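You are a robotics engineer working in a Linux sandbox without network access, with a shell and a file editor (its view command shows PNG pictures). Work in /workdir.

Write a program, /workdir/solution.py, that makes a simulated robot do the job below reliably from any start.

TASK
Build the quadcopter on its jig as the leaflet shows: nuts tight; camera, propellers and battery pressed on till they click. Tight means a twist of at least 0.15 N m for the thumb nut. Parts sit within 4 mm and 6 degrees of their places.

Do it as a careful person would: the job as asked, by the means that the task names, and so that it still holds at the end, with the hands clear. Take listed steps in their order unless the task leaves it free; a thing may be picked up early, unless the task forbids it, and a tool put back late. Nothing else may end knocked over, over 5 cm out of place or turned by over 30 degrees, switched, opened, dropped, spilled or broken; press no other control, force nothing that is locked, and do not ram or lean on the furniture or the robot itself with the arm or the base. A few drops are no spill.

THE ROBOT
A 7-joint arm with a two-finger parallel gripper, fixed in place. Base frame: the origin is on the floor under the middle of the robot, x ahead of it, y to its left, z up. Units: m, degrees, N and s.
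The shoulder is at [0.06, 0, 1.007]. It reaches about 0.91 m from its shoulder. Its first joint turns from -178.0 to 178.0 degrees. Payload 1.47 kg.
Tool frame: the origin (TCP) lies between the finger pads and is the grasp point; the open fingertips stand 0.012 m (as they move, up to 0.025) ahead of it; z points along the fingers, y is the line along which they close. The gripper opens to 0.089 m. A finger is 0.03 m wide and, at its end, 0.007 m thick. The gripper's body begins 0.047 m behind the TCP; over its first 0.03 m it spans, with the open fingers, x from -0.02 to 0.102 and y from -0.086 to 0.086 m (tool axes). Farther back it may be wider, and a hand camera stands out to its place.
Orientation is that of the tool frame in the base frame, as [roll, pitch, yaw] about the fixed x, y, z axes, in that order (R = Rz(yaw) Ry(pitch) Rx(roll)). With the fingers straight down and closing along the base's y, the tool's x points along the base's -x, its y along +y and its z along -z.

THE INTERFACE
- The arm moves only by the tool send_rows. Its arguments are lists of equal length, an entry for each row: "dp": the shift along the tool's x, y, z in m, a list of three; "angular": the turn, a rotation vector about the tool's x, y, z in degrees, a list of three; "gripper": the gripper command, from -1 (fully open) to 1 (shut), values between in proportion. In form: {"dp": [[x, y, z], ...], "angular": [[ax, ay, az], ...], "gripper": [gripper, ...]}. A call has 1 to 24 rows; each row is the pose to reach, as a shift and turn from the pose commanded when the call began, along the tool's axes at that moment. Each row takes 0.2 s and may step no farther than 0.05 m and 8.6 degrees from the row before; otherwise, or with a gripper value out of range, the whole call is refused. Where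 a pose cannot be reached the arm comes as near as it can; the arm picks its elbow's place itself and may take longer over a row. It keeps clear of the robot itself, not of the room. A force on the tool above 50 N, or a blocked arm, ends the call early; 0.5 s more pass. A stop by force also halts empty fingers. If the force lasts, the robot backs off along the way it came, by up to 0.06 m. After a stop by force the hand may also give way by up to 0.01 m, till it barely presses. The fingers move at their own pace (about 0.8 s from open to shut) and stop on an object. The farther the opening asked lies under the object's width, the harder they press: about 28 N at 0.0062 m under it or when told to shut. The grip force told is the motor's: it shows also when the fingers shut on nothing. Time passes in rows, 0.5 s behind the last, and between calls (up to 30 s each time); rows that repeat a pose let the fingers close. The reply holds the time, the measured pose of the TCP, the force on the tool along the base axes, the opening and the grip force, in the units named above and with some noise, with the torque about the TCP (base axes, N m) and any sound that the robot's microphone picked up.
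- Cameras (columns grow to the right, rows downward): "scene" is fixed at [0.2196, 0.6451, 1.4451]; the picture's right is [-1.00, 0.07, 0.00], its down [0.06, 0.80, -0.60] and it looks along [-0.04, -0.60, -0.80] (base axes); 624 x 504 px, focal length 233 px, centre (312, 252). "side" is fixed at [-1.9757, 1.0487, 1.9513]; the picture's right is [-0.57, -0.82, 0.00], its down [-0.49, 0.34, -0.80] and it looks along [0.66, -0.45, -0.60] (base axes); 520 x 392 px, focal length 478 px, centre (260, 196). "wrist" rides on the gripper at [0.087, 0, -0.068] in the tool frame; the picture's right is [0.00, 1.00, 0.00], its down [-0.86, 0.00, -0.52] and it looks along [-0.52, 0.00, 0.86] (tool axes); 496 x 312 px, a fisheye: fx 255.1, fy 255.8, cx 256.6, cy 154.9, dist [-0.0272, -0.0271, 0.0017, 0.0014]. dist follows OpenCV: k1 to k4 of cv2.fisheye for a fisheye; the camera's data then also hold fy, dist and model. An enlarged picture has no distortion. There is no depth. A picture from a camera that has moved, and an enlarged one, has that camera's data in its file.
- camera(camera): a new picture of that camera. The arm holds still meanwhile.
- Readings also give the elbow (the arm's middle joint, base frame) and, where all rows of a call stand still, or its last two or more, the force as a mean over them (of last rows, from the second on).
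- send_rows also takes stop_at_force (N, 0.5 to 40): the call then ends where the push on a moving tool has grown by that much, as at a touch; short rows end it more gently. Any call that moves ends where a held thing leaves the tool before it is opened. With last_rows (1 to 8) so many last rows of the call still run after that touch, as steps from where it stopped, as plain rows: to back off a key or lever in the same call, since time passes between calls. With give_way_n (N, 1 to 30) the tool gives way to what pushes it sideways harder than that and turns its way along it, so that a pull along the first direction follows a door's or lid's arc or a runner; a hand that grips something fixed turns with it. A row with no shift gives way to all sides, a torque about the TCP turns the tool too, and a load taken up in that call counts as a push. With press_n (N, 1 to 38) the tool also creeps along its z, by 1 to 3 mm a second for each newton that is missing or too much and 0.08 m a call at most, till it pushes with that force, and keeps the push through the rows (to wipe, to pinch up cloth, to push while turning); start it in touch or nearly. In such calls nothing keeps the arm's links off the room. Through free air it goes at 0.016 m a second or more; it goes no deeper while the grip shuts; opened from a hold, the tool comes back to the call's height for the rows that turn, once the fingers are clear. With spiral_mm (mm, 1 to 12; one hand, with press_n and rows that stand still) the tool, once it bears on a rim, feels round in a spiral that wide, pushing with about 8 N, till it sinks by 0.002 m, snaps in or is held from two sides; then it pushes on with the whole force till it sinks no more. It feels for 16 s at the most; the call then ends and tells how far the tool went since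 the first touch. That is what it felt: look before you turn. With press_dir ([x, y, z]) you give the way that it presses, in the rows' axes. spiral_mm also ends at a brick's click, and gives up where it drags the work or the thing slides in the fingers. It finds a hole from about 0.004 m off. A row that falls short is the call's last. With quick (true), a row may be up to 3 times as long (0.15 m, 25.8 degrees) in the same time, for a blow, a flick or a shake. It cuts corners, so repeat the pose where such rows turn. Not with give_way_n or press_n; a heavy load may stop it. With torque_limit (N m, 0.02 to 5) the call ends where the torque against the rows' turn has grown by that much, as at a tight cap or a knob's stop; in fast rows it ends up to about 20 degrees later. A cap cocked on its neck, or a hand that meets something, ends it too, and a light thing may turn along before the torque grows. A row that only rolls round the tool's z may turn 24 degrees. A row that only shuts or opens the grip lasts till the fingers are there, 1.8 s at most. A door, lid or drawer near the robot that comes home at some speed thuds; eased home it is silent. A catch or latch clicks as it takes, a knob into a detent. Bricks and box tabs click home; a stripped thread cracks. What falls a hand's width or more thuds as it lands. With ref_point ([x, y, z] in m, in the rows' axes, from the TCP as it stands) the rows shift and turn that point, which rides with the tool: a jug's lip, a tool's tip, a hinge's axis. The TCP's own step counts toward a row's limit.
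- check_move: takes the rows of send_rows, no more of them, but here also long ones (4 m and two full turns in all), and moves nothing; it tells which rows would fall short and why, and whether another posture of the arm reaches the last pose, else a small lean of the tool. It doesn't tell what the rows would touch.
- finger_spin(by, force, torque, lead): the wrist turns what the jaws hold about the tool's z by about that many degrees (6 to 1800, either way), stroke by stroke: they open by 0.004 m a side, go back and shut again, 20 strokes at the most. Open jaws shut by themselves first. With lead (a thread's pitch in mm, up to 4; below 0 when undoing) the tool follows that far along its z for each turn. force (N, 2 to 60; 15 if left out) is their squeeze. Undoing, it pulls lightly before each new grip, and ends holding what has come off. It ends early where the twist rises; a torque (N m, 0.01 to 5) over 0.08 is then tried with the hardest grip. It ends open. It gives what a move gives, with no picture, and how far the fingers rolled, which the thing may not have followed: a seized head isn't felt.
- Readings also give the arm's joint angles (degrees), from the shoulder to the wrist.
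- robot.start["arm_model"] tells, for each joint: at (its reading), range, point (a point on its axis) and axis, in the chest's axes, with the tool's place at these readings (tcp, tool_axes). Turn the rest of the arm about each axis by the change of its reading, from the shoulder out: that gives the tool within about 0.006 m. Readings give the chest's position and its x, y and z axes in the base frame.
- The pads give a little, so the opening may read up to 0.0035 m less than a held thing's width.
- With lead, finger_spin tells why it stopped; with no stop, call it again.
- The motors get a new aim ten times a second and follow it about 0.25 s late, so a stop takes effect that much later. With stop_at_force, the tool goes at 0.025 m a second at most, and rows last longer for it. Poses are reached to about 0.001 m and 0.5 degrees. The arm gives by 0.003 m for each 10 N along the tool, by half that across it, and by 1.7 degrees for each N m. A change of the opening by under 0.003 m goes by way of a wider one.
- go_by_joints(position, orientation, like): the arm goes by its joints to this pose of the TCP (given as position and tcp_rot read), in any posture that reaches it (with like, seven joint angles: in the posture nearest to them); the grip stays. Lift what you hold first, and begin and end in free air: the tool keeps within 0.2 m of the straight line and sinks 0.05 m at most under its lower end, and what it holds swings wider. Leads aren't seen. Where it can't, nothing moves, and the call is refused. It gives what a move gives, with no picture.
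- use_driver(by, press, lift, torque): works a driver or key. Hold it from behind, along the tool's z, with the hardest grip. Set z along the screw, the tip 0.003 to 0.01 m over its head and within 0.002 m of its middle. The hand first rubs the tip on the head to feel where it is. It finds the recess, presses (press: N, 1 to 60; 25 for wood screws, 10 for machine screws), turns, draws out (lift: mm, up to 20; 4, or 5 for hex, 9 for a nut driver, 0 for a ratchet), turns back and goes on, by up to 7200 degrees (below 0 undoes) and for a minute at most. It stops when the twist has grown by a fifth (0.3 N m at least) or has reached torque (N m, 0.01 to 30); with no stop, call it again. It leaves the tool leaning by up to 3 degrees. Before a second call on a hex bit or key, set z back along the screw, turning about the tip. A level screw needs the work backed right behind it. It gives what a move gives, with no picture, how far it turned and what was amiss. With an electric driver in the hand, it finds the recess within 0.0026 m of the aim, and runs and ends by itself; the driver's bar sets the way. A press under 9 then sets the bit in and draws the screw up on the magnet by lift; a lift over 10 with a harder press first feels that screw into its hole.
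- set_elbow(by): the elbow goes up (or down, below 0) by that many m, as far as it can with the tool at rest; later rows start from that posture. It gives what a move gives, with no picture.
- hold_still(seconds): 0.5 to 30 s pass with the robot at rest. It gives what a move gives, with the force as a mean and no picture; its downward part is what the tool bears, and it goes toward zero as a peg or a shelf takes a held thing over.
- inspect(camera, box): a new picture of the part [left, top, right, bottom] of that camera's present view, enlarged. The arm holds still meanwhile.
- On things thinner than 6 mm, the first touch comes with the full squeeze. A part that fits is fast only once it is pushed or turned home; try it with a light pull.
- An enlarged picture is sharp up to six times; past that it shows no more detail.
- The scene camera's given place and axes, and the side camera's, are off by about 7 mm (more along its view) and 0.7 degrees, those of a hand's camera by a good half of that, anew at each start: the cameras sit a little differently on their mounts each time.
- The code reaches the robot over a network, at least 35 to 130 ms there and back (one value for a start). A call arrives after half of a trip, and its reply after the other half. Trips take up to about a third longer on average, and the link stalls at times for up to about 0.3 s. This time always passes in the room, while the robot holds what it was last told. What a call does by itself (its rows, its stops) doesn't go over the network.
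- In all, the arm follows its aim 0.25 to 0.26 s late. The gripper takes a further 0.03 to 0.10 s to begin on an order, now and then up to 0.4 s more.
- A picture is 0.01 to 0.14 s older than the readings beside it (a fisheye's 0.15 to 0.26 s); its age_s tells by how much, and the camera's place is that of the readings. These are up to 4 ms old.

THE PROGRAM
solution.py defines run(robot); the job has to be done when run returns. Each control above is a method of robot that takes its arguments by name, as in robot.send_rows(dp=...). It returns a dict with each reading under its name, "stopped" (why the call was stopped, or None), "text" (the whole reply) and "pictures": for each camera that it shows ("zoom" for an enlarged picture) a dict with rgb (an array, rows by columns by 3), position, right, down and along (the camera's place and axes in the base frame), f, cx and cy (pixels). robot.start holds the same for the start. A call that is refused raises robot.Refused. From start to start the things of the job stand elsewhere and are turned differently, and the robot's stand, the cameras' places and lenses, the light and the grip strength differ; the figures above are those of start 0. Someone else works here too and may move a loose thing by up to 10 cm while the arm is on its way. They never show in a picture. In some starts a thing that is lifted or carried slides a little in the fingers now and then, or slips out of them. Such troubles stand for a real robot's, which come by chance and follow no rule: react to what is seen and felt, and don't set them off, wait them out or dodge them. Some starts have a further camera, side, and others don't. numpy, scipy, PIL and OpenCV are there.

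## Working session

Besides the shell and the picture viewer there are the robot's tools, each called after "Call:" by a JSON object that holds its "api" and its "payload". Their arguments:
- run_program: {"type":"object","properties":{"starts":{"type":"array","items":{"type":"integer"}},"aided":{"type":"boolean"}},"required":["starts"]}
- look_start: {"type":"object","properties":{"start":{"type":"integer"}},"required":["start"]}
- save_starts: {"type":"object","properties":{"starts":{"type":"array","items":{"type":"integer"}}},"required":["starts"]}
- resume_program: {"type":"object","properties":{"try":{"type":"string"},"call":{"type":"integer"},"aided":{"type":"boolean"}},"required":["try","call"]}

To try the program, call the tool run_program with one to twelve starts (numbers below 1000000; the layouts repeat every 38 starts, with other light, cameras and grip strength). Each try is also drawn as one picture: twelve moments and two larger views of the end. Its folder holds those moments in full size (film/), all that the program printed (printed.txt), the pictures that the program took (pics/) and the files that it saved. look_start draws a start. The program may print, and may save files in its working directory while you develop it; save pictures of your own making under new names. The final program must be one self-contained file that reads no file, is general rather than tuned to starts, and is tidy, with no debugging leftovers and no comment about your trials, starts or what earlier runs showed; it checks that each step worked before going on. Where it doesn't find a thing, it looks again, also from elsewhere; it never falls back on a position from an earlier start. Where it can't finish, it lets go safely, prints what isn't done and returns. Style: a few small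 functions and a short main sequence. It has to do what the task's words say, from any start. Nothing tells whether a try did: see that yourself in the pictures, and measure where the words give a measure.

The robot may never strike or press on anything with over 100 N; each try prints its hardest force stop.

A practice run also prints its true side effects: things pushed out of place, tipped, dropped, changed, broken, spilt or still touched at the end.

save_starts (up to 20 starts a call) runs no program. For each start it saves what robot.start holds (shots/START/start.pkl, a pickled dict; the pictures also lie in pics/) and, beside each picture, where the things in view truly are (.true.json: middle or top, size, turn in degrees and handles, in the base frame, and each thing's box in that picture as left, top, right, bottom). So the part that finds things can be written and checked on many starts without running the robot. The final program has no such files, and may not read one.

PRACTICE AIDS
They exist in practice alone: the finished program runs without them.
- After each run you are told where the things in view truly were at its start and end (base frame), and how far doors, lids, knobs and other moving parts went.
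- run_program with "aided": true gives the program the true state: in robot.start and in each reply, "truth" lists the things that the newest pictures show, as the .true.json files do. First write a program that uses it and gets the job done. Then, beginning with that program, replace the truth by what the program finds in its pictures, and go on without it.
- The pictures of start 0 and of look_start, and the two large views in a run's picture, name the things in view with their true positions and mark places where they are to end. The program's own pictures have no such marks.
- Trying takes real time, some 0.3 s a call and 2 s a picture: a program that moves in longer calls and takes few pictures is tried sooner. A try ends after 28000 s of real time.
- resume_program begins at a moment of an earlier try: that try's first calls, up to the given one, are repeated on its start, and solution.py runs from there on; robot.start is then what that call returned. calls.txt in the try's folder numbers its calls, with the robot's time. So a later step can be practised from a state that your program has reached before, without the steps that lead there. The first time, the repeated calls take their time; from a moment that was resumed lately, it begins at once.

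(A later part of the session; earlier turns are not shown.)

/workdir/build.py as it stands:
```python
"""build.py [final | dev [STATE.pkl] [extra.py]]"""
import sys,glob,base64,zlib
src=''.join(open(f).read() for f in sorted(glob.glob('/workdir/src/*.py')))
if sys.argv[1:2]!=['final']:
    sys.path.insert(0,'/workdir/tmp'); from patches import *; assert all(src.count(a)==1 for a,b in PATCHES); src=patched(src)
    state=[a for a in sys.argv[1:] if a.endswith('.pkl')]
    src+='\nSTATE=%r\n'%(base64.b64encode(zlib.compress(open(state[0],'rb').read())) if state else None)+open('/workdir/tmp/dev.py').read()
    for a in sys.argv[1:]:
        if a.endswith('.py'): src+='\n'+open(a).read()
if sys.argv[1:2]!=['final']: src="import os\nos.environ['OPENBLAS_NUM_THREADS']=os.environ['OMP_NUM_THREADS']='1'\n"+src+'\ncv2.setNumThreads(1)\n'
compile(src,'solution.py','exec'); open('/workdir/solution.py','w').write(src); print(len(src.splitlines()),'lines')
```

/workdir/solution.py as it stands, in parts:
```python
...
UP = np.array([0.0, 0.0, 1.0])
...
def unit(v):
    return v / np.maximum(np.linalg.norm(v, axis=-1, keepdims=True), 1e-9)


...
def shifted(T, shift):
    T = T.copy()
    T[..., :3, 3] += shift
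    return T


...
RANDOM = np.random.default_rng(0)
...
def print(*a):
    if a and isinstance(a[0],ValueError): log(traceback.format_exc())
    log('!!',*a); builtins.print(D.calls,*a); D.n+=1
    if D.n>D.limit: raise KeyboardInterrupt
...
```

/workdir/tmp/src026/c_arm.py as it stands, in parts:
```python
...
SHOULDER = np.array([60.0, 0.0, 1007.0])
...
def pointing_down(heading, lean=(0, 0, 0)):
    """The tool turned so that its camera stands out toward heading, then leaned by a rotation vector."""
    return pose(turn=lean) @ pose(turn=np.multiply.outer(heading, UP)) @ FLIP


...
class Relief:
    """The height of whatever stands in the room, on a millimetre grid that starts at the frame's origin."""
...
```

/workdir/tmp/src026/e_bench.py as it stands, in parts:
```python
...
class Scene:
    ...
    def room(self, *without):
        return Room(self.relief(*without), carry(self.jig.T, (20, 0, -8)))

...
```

```bash
cd /workdir && sed -n '60,$p' src/a_geom.py && cat src/d_vision.py
```

```text
def turn_of(T):
    return Rotation.from_matrix(T[..., :3, :3]).as_rotvec(degrees=True)


def shifted(T, shift):
    T = T.copy()
    T[..., :3, 3] += shift
    return T


def turned(T, yaw):
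    """The pose turned about the upright through its own origin, by one angle or by several."""
    return pose(T[:3, 3], np.multiply.outer(yaw, UP)) @ shifted(T, -T[:3, 3])


def distance(A, B):
    return np.linalg.norm((A - B)[..., :3, 3], axis=-1)


def angle_between(A, B):
    return np.linalg.norm(turn_of(inv(A) @ B), axis=-1)


def camera_pose(picture):
    axes = Rotation.from_matrix(np.column_stack([picture[k] for k in ("right", "down", "along")])).as_matrix()
    return from_axes(*axes.T, np.array(picture["position"]) * 1000)


def bearing(v):
    return np.degrees(np.arctan2(v[..., 1], v[..., 0]))


def tilt_of(T):
    return np.degrees(np.arccos(np.clip(T[..., 2, 2], -1, 1)))


# ---------------------------------------------------------------- shapes made of convex solids

class Solid:
    """The convex hull of some corners, in one colour."""

    def __init__(self, colour, corners):
        self.colour = colour
        _, first = np.unique(np.round(corners, 6), axis=0, return_index=True)
        self.corners = np.asarray(corners, float)[np.sort(first)]
        hull = ConvexHull(self.corners)
        self.planes = np.unique(np.round(hull.equations, 6), axis=0)
        self.middle = (self.corners.min(0) + self.corners.max(0)) / 2
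        self.radius = np.linalg.norm(self.corners - self.middle, axis=1).max()
        edges = {}
        for face, others, plane in zip(hull.simplices, hull.neighbors, hull.equations):
            for k, other in enumerate(others):
                if plane[:3] @ hull.equations[other, :3] < 0.9999:
                    edges[tuple(sorted(np.delete(face, k)))] = plane[:3], hull.equations[other, :3]
        self.edges = np.array([[*self.corners[list(e)], *edges[e]] for e in sorted(edges)])

    def moved(self, T):
        return Solid(self.colour, carry(T, self.corners))


def block(colour, x, y, length, width, z0, z1, r=0.0, bevel=0.0, under=0.0):
    """An upright block with corners rounded by r, and bevels at its top and under it."""
    count = 32 if r > 8 else 24 if r > 2.6 else 12
    a = (np.arange(count) + 0.5) * 2 * math.pi / count
    way = np.column_stack([np.cos(a), np.sin(a)]) / math.cos(0.75 * math.pi / count)
    corners = []
    for z, inset in ((z0, under), (z0 + under, 0), (z1 - bevel, 0), (z1, bevel)):
        arc = max(r - inset, 0)
        ring = np.sign(way) * (np.array([length, width]) / 2 - inset - arc) + arc * way
        corners += [(x + u, y + v, z) for u, v in ring]
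    return Solid(colour, corners)


def disc(colour, x, y, diameter, z0, z1, bevel=0.0, under=0.0):
    return block(colour, x, y, diameter, diameter, z0, z1, diameter / 2, bevel, under)


def hole(x, y, diameter, z):
    return disc("any", x, y, diameter, z, z + 0.02)


def patch(colour, outline, z):
    return Solid(colour, [(x, y, z + dz) for x, y in outline for dz in (0, 0.03)])


def first_hit(solids, origin, rays):
    """How far along each unit ray the first solid lies, and which one it is (-1 for none)."""
    depth, index = np.full(len(rays), np.inf), np.full(len(rays), -1)
    for k, solid in enumerate(solids):
        to = solid.middle - origin
        near = np.flatnonzero((rays @ to) ** 2 > to @ to - solid.radius ** 2)
        if len(near):
            slope = rays[near] @ solid.planes[:, :3].T
            t = -(solid.planes @ [*origin, 1]) / np.where(slope == 0, 1e-12, slope)
            enter = np.where(slope < 0, t, 0).max(1)
            hit = (enter < np.where(slope < 0, np.inf, t).min(1)) & (enter < depth[near])
            depth[near[hit]], index[near[hit]] = enter[hit], k
    return depth, index


class Shape:
    """Solids in one frame, with points spread along their edges."""
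    WAYS = unit(np.array([w for w in itertools.product(range(-2, 3), repeat=3) if max(map(abs, w)) == 2], float))

    def __init__(self, solids):
        self.solids = solids
        self.colours = np.array([COLOURS.index(s.colour) for s in solids] + [0])
        self.corners = np.vstack([s.corners for s in solids])
        self.low, self.high = self.corners.min(0), self.corners.max(0)
        self.middle = (self.low + self.high) / 2
        self.radius = np.linalg.norm(self.corners - self.middle, axis=1).max()
        edges = np.vstack([s.edges for s in solids])
        length = np.linalg.norm(edges[:, 1] - edges[:, 0], axis=1)
        reach = np.cumsum(length)
        marks = np.arange(0.3, reach[-1], math.sqrt(self.radius) / 5)
        k = np.searchsorted(reach, marks)
        self.along = unit(edges[k, 1] - edges[k, 0])
        self.points = edges[k, 1] - self.along * (reach[k] - marks)[:, None]
        self.normals = edges[k, 2:]
        _, few = np.unique(np.round(self.points / 3), axis=0, return_index=True)
        self.skin = self.points[few]
        self.pairs = np.zeros((len(self.WAYS), 2, 96, 3), np.float32)
        self.pair_colours = np.zeros((len(self.WAYS), 96), int)

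    def outline(self, eye):
        """The edge points seen from the eye: index, outward direction, and the colours inside and outside."""
        to = self.points - eye
        facing = np.einsum("nij,nj->ni", self.normals, to) < 0
        sharp = np.sum(self.normals[:, 0] * self.normals[:, 1], 1) < 0.8
        k = np.flatnonzero((facing[:, 0] != facing[:, 1]) | (facing[:, 0] & sharp))
        out = unit(np.cross(self.along[k], to[k]))
        out *= np.sign(np.sum(out * self.normals[k].sum(1), 1))[:, None]
        depth, hit = first_hit(self.solids, eye, unit(np.vstack([to[k] - 0.15 * out, to[k] + 0.15 * out])))
        inside, outside = self.colours[hit].reshape(2, -1)
        seen = depth[len(k):] > np.linalg.norm(to[k], axis=1) - 0.6
        seen &= (np.abs(np.sum(self.along[k] * unit(to[k]), 1)) < 0.97) & (inside + outside > 0)
        seen &= (inside != outside) | (inside != COLOURS.index("black"))
        flip = inside == 0
        out[flip] *= -1
        return k[seen], out[seen], np.where(flip, outside, inside)[seen], np.where(flip, 0, outside)[seen]

    def pairs_from(self, eyes):
        """For each eye, pairs of points on both sides of the colour borders, and the colour on the inner side."""
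        ways = np.argmax((eyes - self.middle) @ self.WAYS.T, 1)
        for way in set(ways[self.pair_colours[ways, 0] == 0]):
            eye = self.middle + (200 + 3 * self.radius) * self.WAYS[way]
            k, out, inside, outside = self.outline(eye)
            pick = np.flatnonzero(inside != outside)
            pick = pick[np.arange(96) * 37 % 96 * len(pick) // 96]
            points, out, inside = self.points[k[pick]], out[pick], inside[pick]
            span = (0.12 + np.arange(96) * 0.618 % 1 * 0.4) * math.sqrt(self.radius)
            for side, sign in enumerate((-1, 1)):
                _, hit = first_hit(self.solids, eye, unit(points + sign * span[:, None] * out - eye))
                fitting = (self.colours[hit] == inside) == (sign < 0)
                self.pairs[way, side] = points + sign * np.where(fitting, span, 0.6)[:, None] * out
            self.pair_colours[way] = inside
        return ways


# ---------------------------------------------------------------- seeing

HUES = {"red": (-23, 9, 0.35), "orange": (1, 8, 0.45), "gold": (15, 5, 0.4), "brass": (20, 11, 0.35),
        "yellow": (23, 7, 0.4), "green": (110, 24, 0.22), "teal": (148, 9, 0.4), "blue": (182, 11, 0.4),
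        "purple": (235, 22, 0.2)}
UNSURE = 90
RANDOM = np.random.default_rng(0)


def ramp(x, zero, one):
    return np.clip((x - zero) / (one - zero), 0, 1)


def chroma(rgb):
    """Brightness, and the colour's place along blue to red and along purple to green."""
    r, g, b = np.moveaxis(rgb, -1, 0)
    value = (r + g + b) / 3
    return value, (r - b) / (value + 50), (g - (r + b) / 2) * 1.155 / (value + 50)


def colour_planes(rgb):
    """How well each pixel fits each of the colours, from 0 to 255."""
    value, warm, green = chroma(rgb)
    strength, hue = np.hypot(warm, green), np.degrees(np.arctan2(green, warm))
    shade, glare = 1 + 0.7 * ramp(value, 110, 30), ramp(value, 180, 230)
    plain = ramp(np.abs(green - 0.02), 0.14, 0.09)

    def band(low, high):
        return plain * ramp(warm / shade, low - 0.02, low + 0.02) * ramp(warm / shade, high + 0.02, high - 0.02)

    planes = {"any": value / 255,
              "table": band(-0.28, -0.112) * ramp(value, 20, 35),
              "tan": band(0.11, 0.27) * ramp(value, 25, 45),
              "black": np.maximum(band(-0.112, 0.13) * ramp(value, 125, 60), ramp(value, 25, 15) * ramp(strength, 0.4, 0.25)),
              "grey": band(-0.112, 0.06) * ramp(value, 30, 60),
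              "white": band(-0.07, 0.125) * ramp(value, 60, 110),
              "steel": band(-0.12, 0.13),
              "navy": ramp(value, 100, 50) * ramp(warm, 0.05, -0.1)}
    for name, (middle, width, least) in HUES.items():
        planes[name] = (ramp(np.abs(wrap(hue - middle)) - 6 * glare, width + 5, width - 2)
                        * ramp(strength * (1 + glare), least - 0.1, least + 0.1))
    return (np.array([planes[name] for name in COLOURS]) * 255).astype(np.uint8)


def white_balance(picture):
    """The gains that give the bench top, which is the coolest of the large plain patches, its usual blue-grey."""
    rgb = cv2.GaussianBlur(picture["rgb"], (0, 0), 1.2).reshape(-1, 3).astype(np.float32)
    value, warm, green = chroma(rgb)
    top = plain = (warm > -0.42) & (np.abs(green - 0.02) < 0.12) & (value > 60) & (value < 170)
    if plain.sum() < 200:
        return np.ones(3, np.float32)
    for share in 5, 50, 50, 50, 50, 50:
        top = plain & (np.abs(warm - np.percentile(warm[top], share, method="nearest")) < 0.06)
    gains = np.array([0.86, 1.02, 1.12], np.float32) / np.median(rgb[top] / value[top, None], axis=0)
    return gains / gains.mean()


class View:
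    """A picture without distortion, and where it was taken from."""

    def __init__(self, picture, T, gains):
        self.T, self.gains, self.f, self.centre = T, gains, picture["f"], np.array([picture["cx"], picture["cy"]]) - 0.5
        rgb = cv2.GaussianBlur(picture["rgb"].astype(np.float32), (0, 0), 0.7) * gains
        self.planes = colour_planes(rgb)
        self.rgb = np.clip(rgb + 0.5, 0, 255).astype(np.uint8)
        self.size = np.array(self.rgb.shape[1::-1])
        self.hidden = np.pad(np.zeros(self.size[::-1] - 4, bool), 2, constant_values=True)
        self.eye, self.in_front, self.claims = self.T[:3, 3], [], {}

    def project(self, points, T=np.eye(4)):
        seen = carry((inv(self.T) @ T).astype(np.asarray(points).dtype), points)
        return seen[..., :2] * (self.f / np.maximum(seen[..., 2:], 5)) + self.centre.astype(seen.dtype)

    def rays(self, pixels):
        return unit(np.column_stack([(pixels - self.centre) / self.f, np.ones(len(pixels))])) @ self.T[:3, :3].T

    def cells(self, pixels):
        x, y = np.moveaxis((pixels + 0.5).astype(np.int32), -1, 0)
        return np.clip(y, 0, self.size[1] - 1), np.clip(x, 0, self.size[0] - 1)

    def shows(self, points):
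        return ~self.hidden[self.cells(self.project(points))]

    def mask(self, solids, T, grow=2):
        mask = np.zeros(self.size[::-1], np.uint8)
        for solid in solids:
            hull = cv2.convexHull(np.clip(self.project(solid.corners, T), -9999, 9999).round().astype(np.int32))
            cv2.fillConvexPoly(mask, hull, 1)
        return cv2.dilate(mask, np.ones((2 * grow + 1,) * 2, np.uint8)) > 0

    def claim(self, thing):
        """The pixels that this thing accounts for."""
        key = thing.kind.name, thing.T.tobytes()
        if key not in self.claims:
            self.claims[key] = False
            if self.shows(thing.skin).any():
                for colour in {s.colour for s in thing.shape.solids} - {"any", "tan", thing.kind.ground}:
                    solids = [s for s in thing.shape.solids if s.colour == colour]
                    self.claims[key] |= self.mask(solids, thing.T, 3) & (self.planes[COLOURS.index(colour)] > 25)
        return self.claims[key]

    def unexplained(self, things):
        """The colour planes, with what is hidden or belongs to these things marked as unsure."""
        taken = self.hidden.copy()
        for thing in things:
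            taken |= self.claim(thing)
        planes = self.planes.copy()
        np.copyto(planes[1:], UNSURE, where=taken)
        return planes


def likeness(shape, poses, view, planes, count=96):
    """For each pose, how well the shape's colour borders agree with the picture, from 0 to 1."""
    eyes = np.einsum("nji,nj->ni", poses[:, :3, :3], view.eye - poses[:, :3, 3])
    ways = shape.pairs_from(eyes)
    y, x = view.cells(view.project(shape.pairs[ways, :, :count].reshape(len(poses), -1, 3), poses))
    cell = (y * view.size[0] + x).reshape(len(poses), 2, count)
    fit = planes.ravel()[cell + shape.pair_colours[ways, None, :count] * planes[0].size] / np.float32(255)
    value = planes.ravel()[cell].astype(np.float32)
    contrast = np.minimum(np.abs(value[:, 0] - value[:, 1]) * 4 / (value[:, 0] + 30), 1)
    return np.mean(fit[:, 0] * (0.25 + 0.75 * np.maximum(1 - fit[:, 1], 0.8 * contrast)), 1)


def jiggled(poses, middle, eye, size, free):
    """Poses shaken about the shape's middle, most of all along the line of sight."""
    count, centres = len(poses), carry(poses, middle)
    size = size * RANDOM.uniform(0.2, 1.3, (count, 1))
    shift = RANDOM.normal(size=(count, 3)) * size * [1, 1, 0]
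    shift += unit(centres - eye) * RANDOM.normal(size=(count, 1)) * size * free[0]
    turn = RANDOM.normal(size=(count, 3)) * size * free[1:]
    return pose(centres + shift, turn) @ shifted(poses, -centres)


def climb(score, T, middle, eye, size, free, rounds=9):
    """The best pose near T by a shrinking random search, and its score."""
    poses = T[None]
    for k in range(rounds):
        trial = jiggled(poses[RANDOM.integers(len(poses), size=160)], middle, eye, size * 0.8 ** k, free)
        poses = np.concatenate([poses, trial])
        scores = score(poses)
        order = np.argsort(-scores)[:8]
        poses = poses[order]
    return poses[0], scores[order[0]]


def find_edges(shape, T, view, reach, others):
    """Where the picture's edges lie beside the shape's: points, image normals, offsets in pixels and weights."""
    k, out, inside, outside = shape.outline(carry(inv(T), view.eye))
    points = carry(T, shape.points[k])
    seen = view.shows(points)
    for solids, frame in others:
        to = carry(inv(frame), points) - carry(inv(frame), view.eye)
        seen &= first_hit(solids, carry(inv(frame), view.eye), unit(to))[0] > np.linalg.norm(to, axis=1) - 1.5
    k, out, inside, outside, points = k[seen], out[seen], inside[seen], outside[seen], points[seen]
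    if not len(k):
        return points, np.zeros((0, 2)), np.zeros(0), np.zeros(0)
    pixels = view.project(points)
    normals = unit(view.project(shape.points[k] + 0.1 * shape.along[k], T) - pixels)[:, ::-1] * [1, -1]
    normals *= np.sign(np.sum(normals * (view.project(shape.points[k] + 0.1 * out, T) - pixels), 1))[:, None]
    steps = np.arange(-reach - 4, reach + 5)
    line = (pixels[:, None] + steps[:, None] * normals[:, None]).astype(np.float32)
    rgb = cv2.remap(view.rgb.astype(np.float32), line, None, cv2.INTER_LINEAR, borderMode=cv2.BORDER_REPLICATE)
    slope = np.linalg.norm(rgb[:, 4:-2] - rgb[:, 2:-4], axis=2)
    before, here, after = slope[:, :-2], slope[:, 1:-1], slope[:, 2:]
    fit = view.planes[(inside[:, None], *view.cells(line))] / 255
    inner, outer = (fit[:, :-8] + fit[:, 1:-7] + fit[:, 2:-6]) / 3, (fit[:, 8:] + fit[:, 7:-1]) / 2
    strength = here / (rgb[:, 4:-4].mean(2) + 30) * (here >= before) * (here > after)
    merit = np.sqrt(ramp(strength, 0.03, 0.5)) * (0.1 + 0.9 * inner) * (1 - 0.5 * outer * (inside != outside)[:, None])
    best = np.arange(len(k)), np.argmax(merit * np.exp(-(steps[4:-4] / (reach + 1)) ** 2), 1)
    a, b, c = before[best], here[best], after[best]
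    offsets = steps[4:-4][best[1]] + np.clip(0.5 * (a - c) / np.minimum(a - 2 * b + c, -1e-6), -1, 1)
    return points, normals, offsets, merit[best] * np.where(inside == outside, 0.5, 1)


def refine(shape, T, views, spread, others=(), prior=None, pivot=None, reaches=(10, 7, 5, 3, 2, 2), mount=1e-4):
    """Fit the pose to the edges in the views, and tell what share of the edges was found.

    It may stray from the prior by about spread (shifts and turns, in the pivot's axes). With a mount of some
    millimetres, the camera's place on the hand is fitted too and the views are moved with it."""
    if not views:
        return T, 0
    prior = T if prior is None else prior
    pivot = at(*carry(T, shape.middle)) if pivot is None else pivot
    nudges = pose(np.eye(6)[:, :3] * 1e-3, np.eye(6)[:, 3:] * 1e-3)
    firmness = np.diag(1 / np.array([*spread, *[mount] * 3, *[mount / 5] * 3]) ** 2)
    for reach in reaches:
        rows = []
        for view in views:
            points, normals, offset, merit = find_edges(shape, T, view, reach, [*others, *view.in_front])
            moves = np.concatenate([pivot @ nudges @ inv(pivot), view.T @ inv(nudges) @ inv(view.T)])
            slopes = np.sum((view.project(points, moves) - view.project(points)) * normals, 2).T * 1e3
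            error = 0.4 + 0.08 * view.f / np.linalg.norm(pivot[:3, 3] - view.eye)
            rows.append((slopes, offset, merit, merit * 60 / max(len(merit), 100) / error ** 2))
        J, offset, merit, weight = (np.concatenate(column) for column in zip(*rows))
        drift = inv(pivot) @ T @ inv(prior) @ pivot
        drift, step = np.concatenate([drift[:3, 3], turn_of(drift), np.zeros(6)]), np.zeros(12)
        for _ in range(6):
            trust = weight / (1 + ((offset - J @ step) / (0.35 * reach)) ** 2) ** 2
            step = np.linalg.solve(J.T @ (J * trust[:, None]) + firmness + np.eye(12) * 0.02,
                                   J.T @ (trust * offset) - firmness @ drift)
        T = pivot @ pose(step[:3], step[3:6]) @ inv(pivot) @ T
        for view in views if mount > 0.1 else ():
            view.T[:] = view.T @ pose(step[6:9], step[9:])
    found = (np.abs(offset - J @ step) < 1.8) * np.minimum(merit * 5, 1)
    return T, found.sum() / max(len(found), 20)


def guesses(kind, view, pixels, ground, count):
    """Random resting poses that put a point of the kind's key colour on one of the pixels."""
    solids = [s for s in kind.shape.solids if s.colour == kind.key]
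    ends = np.vstack([s.corners[RANDOM.integers(len(s.corners), size=(40, 2))] for s in solids])
    ends = ends[RANDOM.integers(len(ends), size=count)]
    marks = ends[:, 0] + (ends[:, 1] - ends[:, 0]) * RANDOM.random((count, 1))
    rests = np.array([shifted(R, -UP * carry(R, kind.shape.corners)[:, 2].min()) for R in kind.rests])
    loose = RANDOM.random((count, 1)) ** 2 * kind.loose
    poses = (pose(turn=RANDOM.normal(size=(count, 3)) * loose * [18, 18, 0])
             @ pose(turn=np.outer(RANDOM.uniform(0, 360, count), UP)) @ rests[RANDOM.integers(len(rests), size=count)])
    marks = carry(poses, marks[:, None])[:, 0]
    rays, spots = view.rays(pixels[RANDOM.integers(len(pixels), size=count)]), view.eye[None]
    for _ in range(2):
        height = ground(spots) + np.maximum(marks[:, 2], 0) + 12 * loose[:, 0]
        spots = view.eye + rays * ((height - view.eye[2]) / np.minimum(rays[:, 2], -0.1))[:, None]
    return shifted(poses, spots - marks)


def distinct(kind, poses, scores, count):
    """The best poses that differ from each other, with their scores."""
    order = np.argsort(-scores)[:12 * count]
    poses, scores = poses[order], scores[order]
    marks = carry(poses[:, None] @ kind.twins[::max(len(kind.twins) // 6, 1)], np.array([kind.shape.low, kind.shape.high]))
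    chosen, free = [], np.ones(len(poses), bool)
    while free.any() and len(chosen) < count:
        chosen.append(np.argmax(free))
        free &= np.linalg.norm(marks - marks[chosen[-1], 0], axis=3).max(2).min(1) > 0.3 * kind.shape.radius
    return poses[chosen], scores[chosen]


def best_guesses(kind, view, planes, pixels, ground, count):
    """A few different poses that fit these pixels best, with their scores."""
    def score(poses, samples):
        return np.concatenate([likeness(kind.shape, poses[k:k + 2000], view, planes, samples)
                               for k in range(0, len(poses), 2000)]) - kind.unrest(poses)

    poses = guesses(kind, view, pixels, ground, count)
    poses = poses[np.argsort(-score(poses, 16))[:count // 8]]
    poses, scores = distinct(kind, poses, score(poses, 48), 48)
    free = (1, 2, 2, 2) if kind.loose else (4, 0, 0, 0.6)
    for size in (4, 3, 2.5, 2, 1.5):
        trials = np.concatenate([poses, jiggled(np.tile(poses, (24, 1, 1)), kind.shape.middle, view.eye, size, free)])
        scores = score(trials, 48).reshape(25, -1)
        poses = trials[np.argmax(scores, 0) * len(poses) + np.arange(len(poses))]
    return list(zip(*distinct(kind, poses, score(poses, 96), 4)[::-1]))


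def key_pixels(kind, planes, radius):
    """The pixels in patches of the kind's key colour, with large patches thinned out to what suits its radius in pixels.
    White is so common that it counts only near black."""
    def patches(colour, size):
        return cv2.morphologyEx((planes[COLOURS.index(colour)] > 140).astype(np.uint8), cv2.MORPH_OPEN, np.ones((size, size)))

    mask = patches(kind.key, 2)
    if kind.key == "white":
        mask &= cv2.distanceTransform(1 - patches("black", 3), cv2.DIST_L2, 3) < radius
    _, labels, stats, _ = cv2.connectedComponentsWithStats(mask)
    return np.argwhere(mask * RANDOM.random(mask.shape) > np.maximum(1 - 2 * radius ** 2 / stats[labels, 4], 0))[:, ::-1]
```

```bash
cd /workdir && python build.py final && (python -m pyflakes solution.py 2>&1 | head); awk 'length>130{print FILENAME": "FNR": "length}' solution.py; grep -nE "open\(|pickle|import os|print\(|truth|start[0-9]|TODO|debug" solution.py; python - <<'E'
import ast,re
s=open('/workdir/solution.py').read(); t=ast.parse(s)
names=[n.name for n in ast.walk(t) if isinstance(n,(ast.FunctionDef,ast.ClassDef))]+[x.id for n in t.body if isinstance(n,ast.Assign) for tg in n.targets for x in ast.walk(tg) if isinstance(x,ast.Name)]
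print('unused',[n for n in names if len(re.findall(r'\b'+n+r'\b',s))<2])
print('longest',sorted([(n.end_lineno-n.lineno+1,n.name) for n in ast.walk(t) if isinstance(n,ast.FunctionDef)])[-5:])
E
```

```text
2078 lines
python3.13: No module named pyflakes
solution.py: 636: 131
solution.py: 1088: 131
solution.py: 1459: 131
2057:                print(trouble)
2078:        print("not done:", ", ".join(undone + ["tightening the nuts"] * (not tight)))
unused []
longest [(24, 'search'), (24, 'settle'), (27, 'best_grip_on'), (27, 'find_edges'), (31, 'refine')]
```

```bash
cd /workdir && awk 'length>130{print FNR": "$0}' solution.py; sed -n '/^def parking_places/,/^def best_shove/p' solution.py; sed -n '/^class Job/,$p' solution.py | sed -n '30,60p;85,112p'
```

```text
636:             T = shifted(pointing_down(heading, lean * (1 - straighten)), T[:3, 3] + (room.middle - T[:3, 3]) * [inward, inward, 0])
1088:         self.elbow_room = Relief(self.backdrop.frame, cv2.distanceTransform(np.uint8(self.backdrop.heights < 120), cv2.DIST_L2, 5))
1459:     tools = pointing_down(RANDOM.uniform(0, 360, count), RANDOM.uniform(0, 56, (count, 1)) * unit(np.cross(starts - SHOULDER, UP)))
def parking_places(thing, scene, ways, count=24):
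    """Poses for the thing to lie in these ways on free places within easy reach, and what each costs."""
    relief, others = scene.relief(thing), scene.bare.with_things([t for t in scene.loose() if t is not thing])
    high, low = relief.widened(13), Relief(relief.frame, cv2.erode(relief.heights, np.ones((11, 11))))
    taken = Relief(relief.frame, others.widened(13).heights + scene.no_parking.heights + scene.clear.widened(25).heights
                   + (high.heights > 8.5) + (low.heights < -1))
    spots, _ = grid_points(relief.frame, GRID[1], 12)
    reach = np.linalg.norm((spots - SHOULDER)[:, :2], axis=1)
    spots = spots[(reach > 300) & (reach < 640) & (np.abs(carry(inv(scene.jig.T), spots)[:, 1]) < 380)
                  & (taken.under(spots) < scene.table + 0.5)]
    poses = (pose(spots)[:, None] @ pose(turn=np.outer(np.arange(0, 360, 30), UP))).reshape(-1, 4, 4)
    points = carry(poses, carry(ways[0], thing.shape.skin[::max(len(thing.shape.skin) // 60, 1)]) * [1, 1, 0])
    free = taken.under(points).max(1) < scene.table + 0.5
    poses, points = poses[free], points[free]
    poses[:, 2, 3], tilt = relief.under(points).max(1), tilt_of(ways[0])
    costs = (np.abs(np.linalg.norm(poses[:, :3, 3] - thing.middle, axis=1) - 150 * (thing.parked > 1)) / 1000
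             + RANDOM.random(len(poses)) * 0.1 + np.maximum(scene.table + 125 - scene.elbow_room.under(poses[:, :3, 3]), 0) / 70
             + np.maximum(scene.table + 85 + min(tilt, 75) - scene.inland.under(poses[:, :3, 3]), 0) / 60
             + np.abs(np.linalg.norm((poses[:, :3, 3] - SHOULDER)[:, :2], axis=1) - 470 + tilt / 3) * (1 + tilt / 45) / 1000
             + 0.3 * (relief.widened(24).under(points).max(1) > poses[:, 2, 3] + 7)
             + (high.under(points).max(1) - low.under(points).min(1) > 1))
    best = np.argsort(costs)[:count]
    return (poses[best, None] @ ways).reshape(-1, 4, 4), (costs[best, None] + tilt_of(ways) / 35).ravel()


def parking_grip(thing, scene, *without):
    """The best grip that takes the thing to a parking place, were these other things not there.
    A round thing that lies upside down may be tipped up toward any side."""
    room = scene.room(thing, *without)
    spins = thing.kind.twins[:6 if tilt_of(thing.T) > 150 else 1]
    for ways in ways_to_lie(thing):
        goals, costs = parking_places(thing, scene, ways)
        grip = best_of(best_grip(thing, goals @ spin, costs, room) for spin in spins)
        if grip:
            return grip
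    return None


def best_shove(thing, scene, count=6000):
            return self.hands.set_down(grip.goal)
        for other in self.scene.neighbours(thing) if depth < 3 else ():
            if parking_grip(thing, self.scene, other):
                return self.park(*self.eyes.find(other.kind, other), depth + 1)
        shove = best_shove(thing, self.scene)
        if not shove:
            raise Trouble(f"the fingers cannot get at the {thing.kind.name}")
        return self.hands.shove(thing, *shove)

    def clear_jig(self, step):
        """Park the parts that lie in the way, but for one that this step can take straight from there."""
        for _ in range(12):
            things = sorted((t for t in self.scene.in_the_way() if t.tries < 3), key=lambda t: (t.kind is step.kind, t.tries))
            if not things or (len(things) == 1 and things[0].kind is step.kind):
                return
            thing, views = self.eyes.find(things[0].kind, things[0])
            if thing in self.scene.in_the_way():
                thing.tries += 1
                self.park(thing, views)
                thing.tries -= 1

    def make_room(self, thing):
        """After repeated failures with a part, look for what may have been overlooked, and park what crowds it."""
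        self.eyes.take_stock()
        for other in self.scene.neighbours(thing, 25)[:1]:
            self.park(*self.eyes.find(other.kind, other))

    def check_seat(self, thing, goal):
        """Whether the part is seen to sit in its seat, at a first look or at a second and more searching one."""
        if self.scene.seated(thing, self.eyes.two_looks(thing.middle, thing.shape.radius + 15)):
            return True
            self.hands.let_go()
        thing.T = goal
        self.scene.things.append(thing)
        if not (self.arm.clicked if step.fix == "click" else self.check_seat(thing, goal)):
            if step.fix == "screw":
                self.hands.run_up(goal)
            raise Trouble(f"the {thing.kind.name} is not in its seat")
        thing.loose = self.shaken = False

    def fit(self, step):
        """Bring the step's part to its seat and return it, or only make it easier to get at."""
        if step.kind in PROPELLERS.values():
            motor = self.built[step.host]
            self.scene.seated(motor, self.eyes.two_looks(carry(motor.T, (-10, 0, 15)), 45), 7)
        thing, views = self.eyes.find(step.kind)
        goals = self.seat(step) @ step.kind.twins
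        thing.tries += 1
        if thing.tries % 3 == 0:
            return self.make_room(thing)
        grip = best_grip(thing, goals, np.zeros(len(goals)), self.scene.room(thing), step)
        if self.scene.lying_on(thing) or not grip or (grip.merit < 0.2 and not thing.parked):
            self.park(thing, views)
            thing.tries -= 1
            return None
        self.hands.pick(thing, grip, views)
        self.put_in(thing, grip.goal, step)
        return thing
```

```bash
cd /workdir; ls; awk 'length>130{print FILENAME": "FNR": "length}' src/*.py solution.py; wc -l solution.py
```

```text
build.py
pics
runs
shots
solution.py
src
start0
tmp
src/c_arm.py: 244: 131
src/e_bench.py: 125: 131
src/f_grips.py: 174: 131
solution.py: 636: 131
solution.py: 1088: 131
solution.py: 1459: 131
2078 solution.py
```

```bash
cd /workdir; sed -n 240,248p src/c_arm.py; echo ...; sed -n 121,129p src/e_bench.py; echo ...; sed -n 170,178p src/f_grips.py
```

```text
        before, after, points = (np.vstack([BODY_POINTS, load[::2], *some]) for some in (fingers[:1], fingers[2:], fingers))

        def drawn_back(T, inward, straighten):
            heading, lean = heading_and_lean(T)
            T = shifted(pointing_down(heading, lean * (1 - straighten)), T[:3, 3] + (room.middle - T[:3, 3]) * [inward, inward, 0])
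            return shifted(T, UP * max(0, room.middle[2] + (40 if len(load) else 58) - carry(T, points)[:, 2].min()))

        for (first, last), extra in itertools.product(DRAW_BACKS, (0, -360, 360)):
            way = room.way_over(drawn_back(self.T, *first), drawn_back(goal, *last), extra, points)
...
        self.backdrop = surroundings(views, self.jig.T, self.things)
        standing = self.backdrop.heights > 35
        self.clear = Relief(self.backdrop.frame, cv2.erode(standing.astype(np.float32), np.ones((21, 21))) * 999
                            + (cv2.dilate(self.backdrop.heights, np.ones((41, 41))) < -100) * np.float32(999))
        self.elbow_room = Relief(self.backdrop.frame, cv2.distanceTransform(np.uint8(self.backdrop.heights < 120), cv2.DIST_L2, 5))
        self.inland = Relief(self.backdrop.frame, cv2.distanceTransform(np.uint8(self.backdrop.heights > -100), cv2.DIST_L2, 5))
        self.bare = Relief(self.backdrop.frame, np.zeros_like(self.backdrop.heights))
        self.reserve()

...
    room, crowded, tips = scene.room(thing), scene.room(), finger_points(0)
    ways = pose(turn=np.outer(RANDOM.uniform(0, 360, count), UP))[:, :3, 0]
    aims = thing.middle + (thing.skin - thing.middle)[RANDOM.integers(len(thing.skin), size=count)] * RANDOM.random((count, 1))
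    starts = aims - ways * RANDOM.uniform(18, 70, (count, 1))
    tools = pointing_down(RANDOM.uniform(0, 360, count), RANDOM.uniform(0, 56, (count, 1)) * unit(np.cross(starts - SHOULDER, UP)))
    tools = shifted(tools, starts - tools[:, :3, 2] * tip_reach(0))
    costs = (ease(tools) + ease(shifted(tools, 66 * ways)) + np.abs(np.cross(aims - thing.middle, ways)[:, 2]) / 15
             + np.abs(np.linalg.norm((thing.middle + 50 * ways - SHOULDER)[:, :2], axis=1) - 470) / 50)
    for k in np.argsort(costs)[:np.isfinite(costs).sum()]:
```

```bash
cd /workdir; python - <<'EOF'
import re
def sub(f,a,b):
    s=open(f).read(); assert s.count(a)==1,(f,a); open(f,'w').write(s.replace(a,b))
sub('src/c_arm.py',"""            T = shifted(pointing_down(heading, lean * (1 - straighten)), T[:3, 3] + (room.middle - T[:3, 3]) * [inward, inward, 0])
""","""            at = T[:3, 3] + (room.middle - T[:3, 3]) * [inward, inward, 0]
            T = shifted(pointing_down(heading, lean * (1 - straighten)), at)
""")
sub('src/e_bench.py',"""        self.elbow_room = Relief(self.backdrop.frame, cv2.distanceTransform(np.uint8(self.backdrop.heights < 120), cv2.DIST_L2, 5))
""","""        self.elbow_room = Relief(self.backdrop.frame,
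                                 cv2.distanceTransform(np.uint8(self.backdrop.heights < 120), cv2.DIST_L2, 5))
""")
sub('src/f_grips.py',"""    tools = pointing_down(RANDOM.uniform(0, 360, count), RANDOM.uniform(0, 56, (count, 1)) * unit(np.cross(starts - SHOULDER, UP)))
""","""    tools = pointing_down(RANDOM.uniform(0, 360, count),
                          RANDOM.uniform(0, 56, (count, 1)) * unit(np.cross(starts - SHOULDER, UP)))
""")
EOF
python build.py final; python -m py_compile solution.py; python -m pyflakes solution.py 2>/dev/null; awk 'length>130' solution.py | wc -l; wc -l solution.py; cp solution.py tmp/final_028.py; sed -n 1,60p solution.py; tail -80 solution.py
```

```text
2081 lines
0
2081 solution.py
"""Builds the quadcopter on its jig.

The hand camera finds the jig, the cards and the loose parts by fitting models of them to its pictures. Each step of
the leaflet then picks its part, lets it down into its seat by touch, makes it fast and checks the result. A part that
lies awkwardly is first parked on a free place. The main sequence is run(), at the end of the file.
"""
import functools
import itertools
import math
import re
from collections import namedtuple

import cv2
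import numpy as np
import scipy.linalg
from scipy.spatial import ConvexHull, cKDTree
from scipy.spatial.transform import Rotation

UP = np.array([0.0, 0.0, 1.0])
FLIP = np.diag([1.0, -1, -1, 1])
COLOURS = ["any", "table", "tan", "black", "grey", "white", "steel", "navy",
           "red", "orange", "gold", "brass", "yellow", "green", "teal", "blue", "purple"]


# ---------------------------------------------------------------- poses (4 x 4, mm and degrees)

def unit(v):
    return v / np.maximum(np.linalg.norm(v, axis=-1, keepdims=True), 1e-9)


def wrap(angle):
    return (angle + 180) % 360 - 180


def pose(shift=(0, 0, 0), turn=(0, 0, 0)):
    """A pose, or a stack of them, from a shift and a rotation vector."""
    shift, turn = np.broadcast_arrays(np.asarray(shift, float), np.asarray(turn, float))
    T = np.tile(np.eye(4), shift.shape[:-1] + (1, 1))
    T[..., :3, :3] = Rotation.from_rotvec(np.radians(turn)).as_matrix()
    T[..., :3, 3] = shift
    return T


def at(x=0.0, y=0.0, z=0.0, yaw=0.0):
    return pose((x, y, z), (0, 0, yaw))


def from_axes(x, y, z, origin):
    return np.vstack([np.column_stack([x, y, z, origin]), [0, 0, 0, 1]])


def inv(T):
    return np.linalg.inv(T)


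def carry(T, points):
    points = np.asarray(points)
    origin = T[..., None, :3, 3] if points.ndim > 1 else T[..., :3, 3]
    return points @ np.swapaxes(T[..., :3, :3], -1, -2) + origin

            motor = self.built[step.host]
            self.scene.seated(motor, self.eyes.two_looks(carry(motor.T, (-10, 0, 15)), 45), 7)
        thing, views = self.eyes.find(step.kind)
        goals = self.seat(step) @ step.kind.twins
        thing.tries += 1
        if thing.tries % 3 == 0:
            return self.make_room(thing)
        grip = best_grip(thing, goals, np.zeros(len(goals)), self.scene.room(thing), step)
        if self.scene.lying_on(thing) or not grip or (grip.merit < 0.2 and not thing.parked):
            self.park(thing, views)
            thing.tries -= 1
            return None
        self.hands.pick(thing, grip, views)
        self.put_in(thing, grip.goal, step)
        return thing

    def recover(self):
        """After a mishap, put down what is still held, look for what was dropped, and check what may have been moved."""
        if self.hands.thing:
            self.hands.set_down()
        if self.hands.dropped:
            thing, self.hands.dropped = self.hands.dropped, None
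            self.eyes.trace(thing)
        if self.shaken:
            self.check_frame()

    def advance(self):
        """Have one go at the first step that is not done, and tell whether it is done now."""
        self.recover()
        number = min(set(range(len(STEPS))) - set(self.built))
        self.clear_jig(STEPS[number])
        thing = self.fit(STEPS[number])
        if thing:
            self.built[number], self.shaken = thing, len(self.built) + 1 == FRAME
        return bool(thing)

    def build(self, count):
        """Work through the leaflet till this many parts are fitted, and tell whether they are."""
        for _ in range(count + 10):
            if len(self.built) < count and not self.keep_trying(self.advance, 30):
                break
        return len(self.built) == count

    def tighten_nuts(self):
        """Tighten the nuts by turns, so that the stack stays level, till one is found still tight or each has had two goes."""
        seats = [thing.T for thing in self.built.values() if thing.kind is NUT]
        for turn in range(1, 5):
            if self.hands.tighten(seats[turn % 2]) and turn > 2:
                break
        return True

    def keep_trying(self, action, count):
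        """Repeat the action till it tells that it has worked, this many times at the most."""
        for _ in range(count):
            try:
                if action():
                    return True
            except (Trouble, ValueError, self.arm.robot.Refused) as trouble:
                print(trouble)
        return False

    def withdraw(self):
        """Lower whatever is still held till it touches, let go, and take the hand clear."""
        if self.hands.thing:
            self.hands.feel_to(shifted(self.arm.T, -150 * UP), 3)
            self.hands.let_go()
        self.arm.line(shifted(self.arm.T, 90 * UP), rest=2)
        return True


def run(robot):
    job = Job(robot)
    stacked = job.keep_trying(job.eyes.survey, 3) and job.build(STACK)
    tight = stacked and job.keep_trying(job.tighten_nuts, 3)
    if stacked:
        job.build(len(STEPS))
    job.keep_trying(job.withdraw, 2)
    undone = [step.kind.name for number, step in enumerate(STEPS) if number not in job.built]
    if undone or not tight:
        print("not done:", ", ".join(undone + ["tightening the nuts"] * (not tight)))
```

```bash
cd /workdir; python - <<'EOF'
def sub(f,a,b):
    s=open(f).read(); assert s.count(a)==1,(f,a); open(f,'w').write(s.replace(a,b))
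sub('src/c_arm.py',"""            at = T[:3, 3] + (room""","""            nearer = T[:3, 3] + (room""")
sub('src/c_arm.py',"""lean * (1 - straighten)), at)""","""lean * (1 - straighten)), nearer)""")
EOF
sed -n 242,248p src/c_arm.py; python build.py final; python -m py_compile solution.py; cp solution.py tmp/final_028.py; rm -rf tmp/src028; cp -r src tmp/src028; md5sum solution.py
```

```text
        def drawn_back(T, inward, straighten):
            heading, lean = heading_and_lean(T)
            nearer = T[:3, 3] + (room.middle - T[:3, 3]) * [inward, inward, 0]
            T = shifted(pointing_down(heading, lean * (1 - straighten)), nearer)
            return shifted(T, UP * max(0, room.middle[2] + (40 if len(load) else 58) - carry(T, points)[:, 2].min()))

        for (first, last), extra in itertools.product(DRAW_BACKS, (0, -360, 360)):
2081 lines
727e5115d722d0028855cc6b9cfaf58e  solution.py
```

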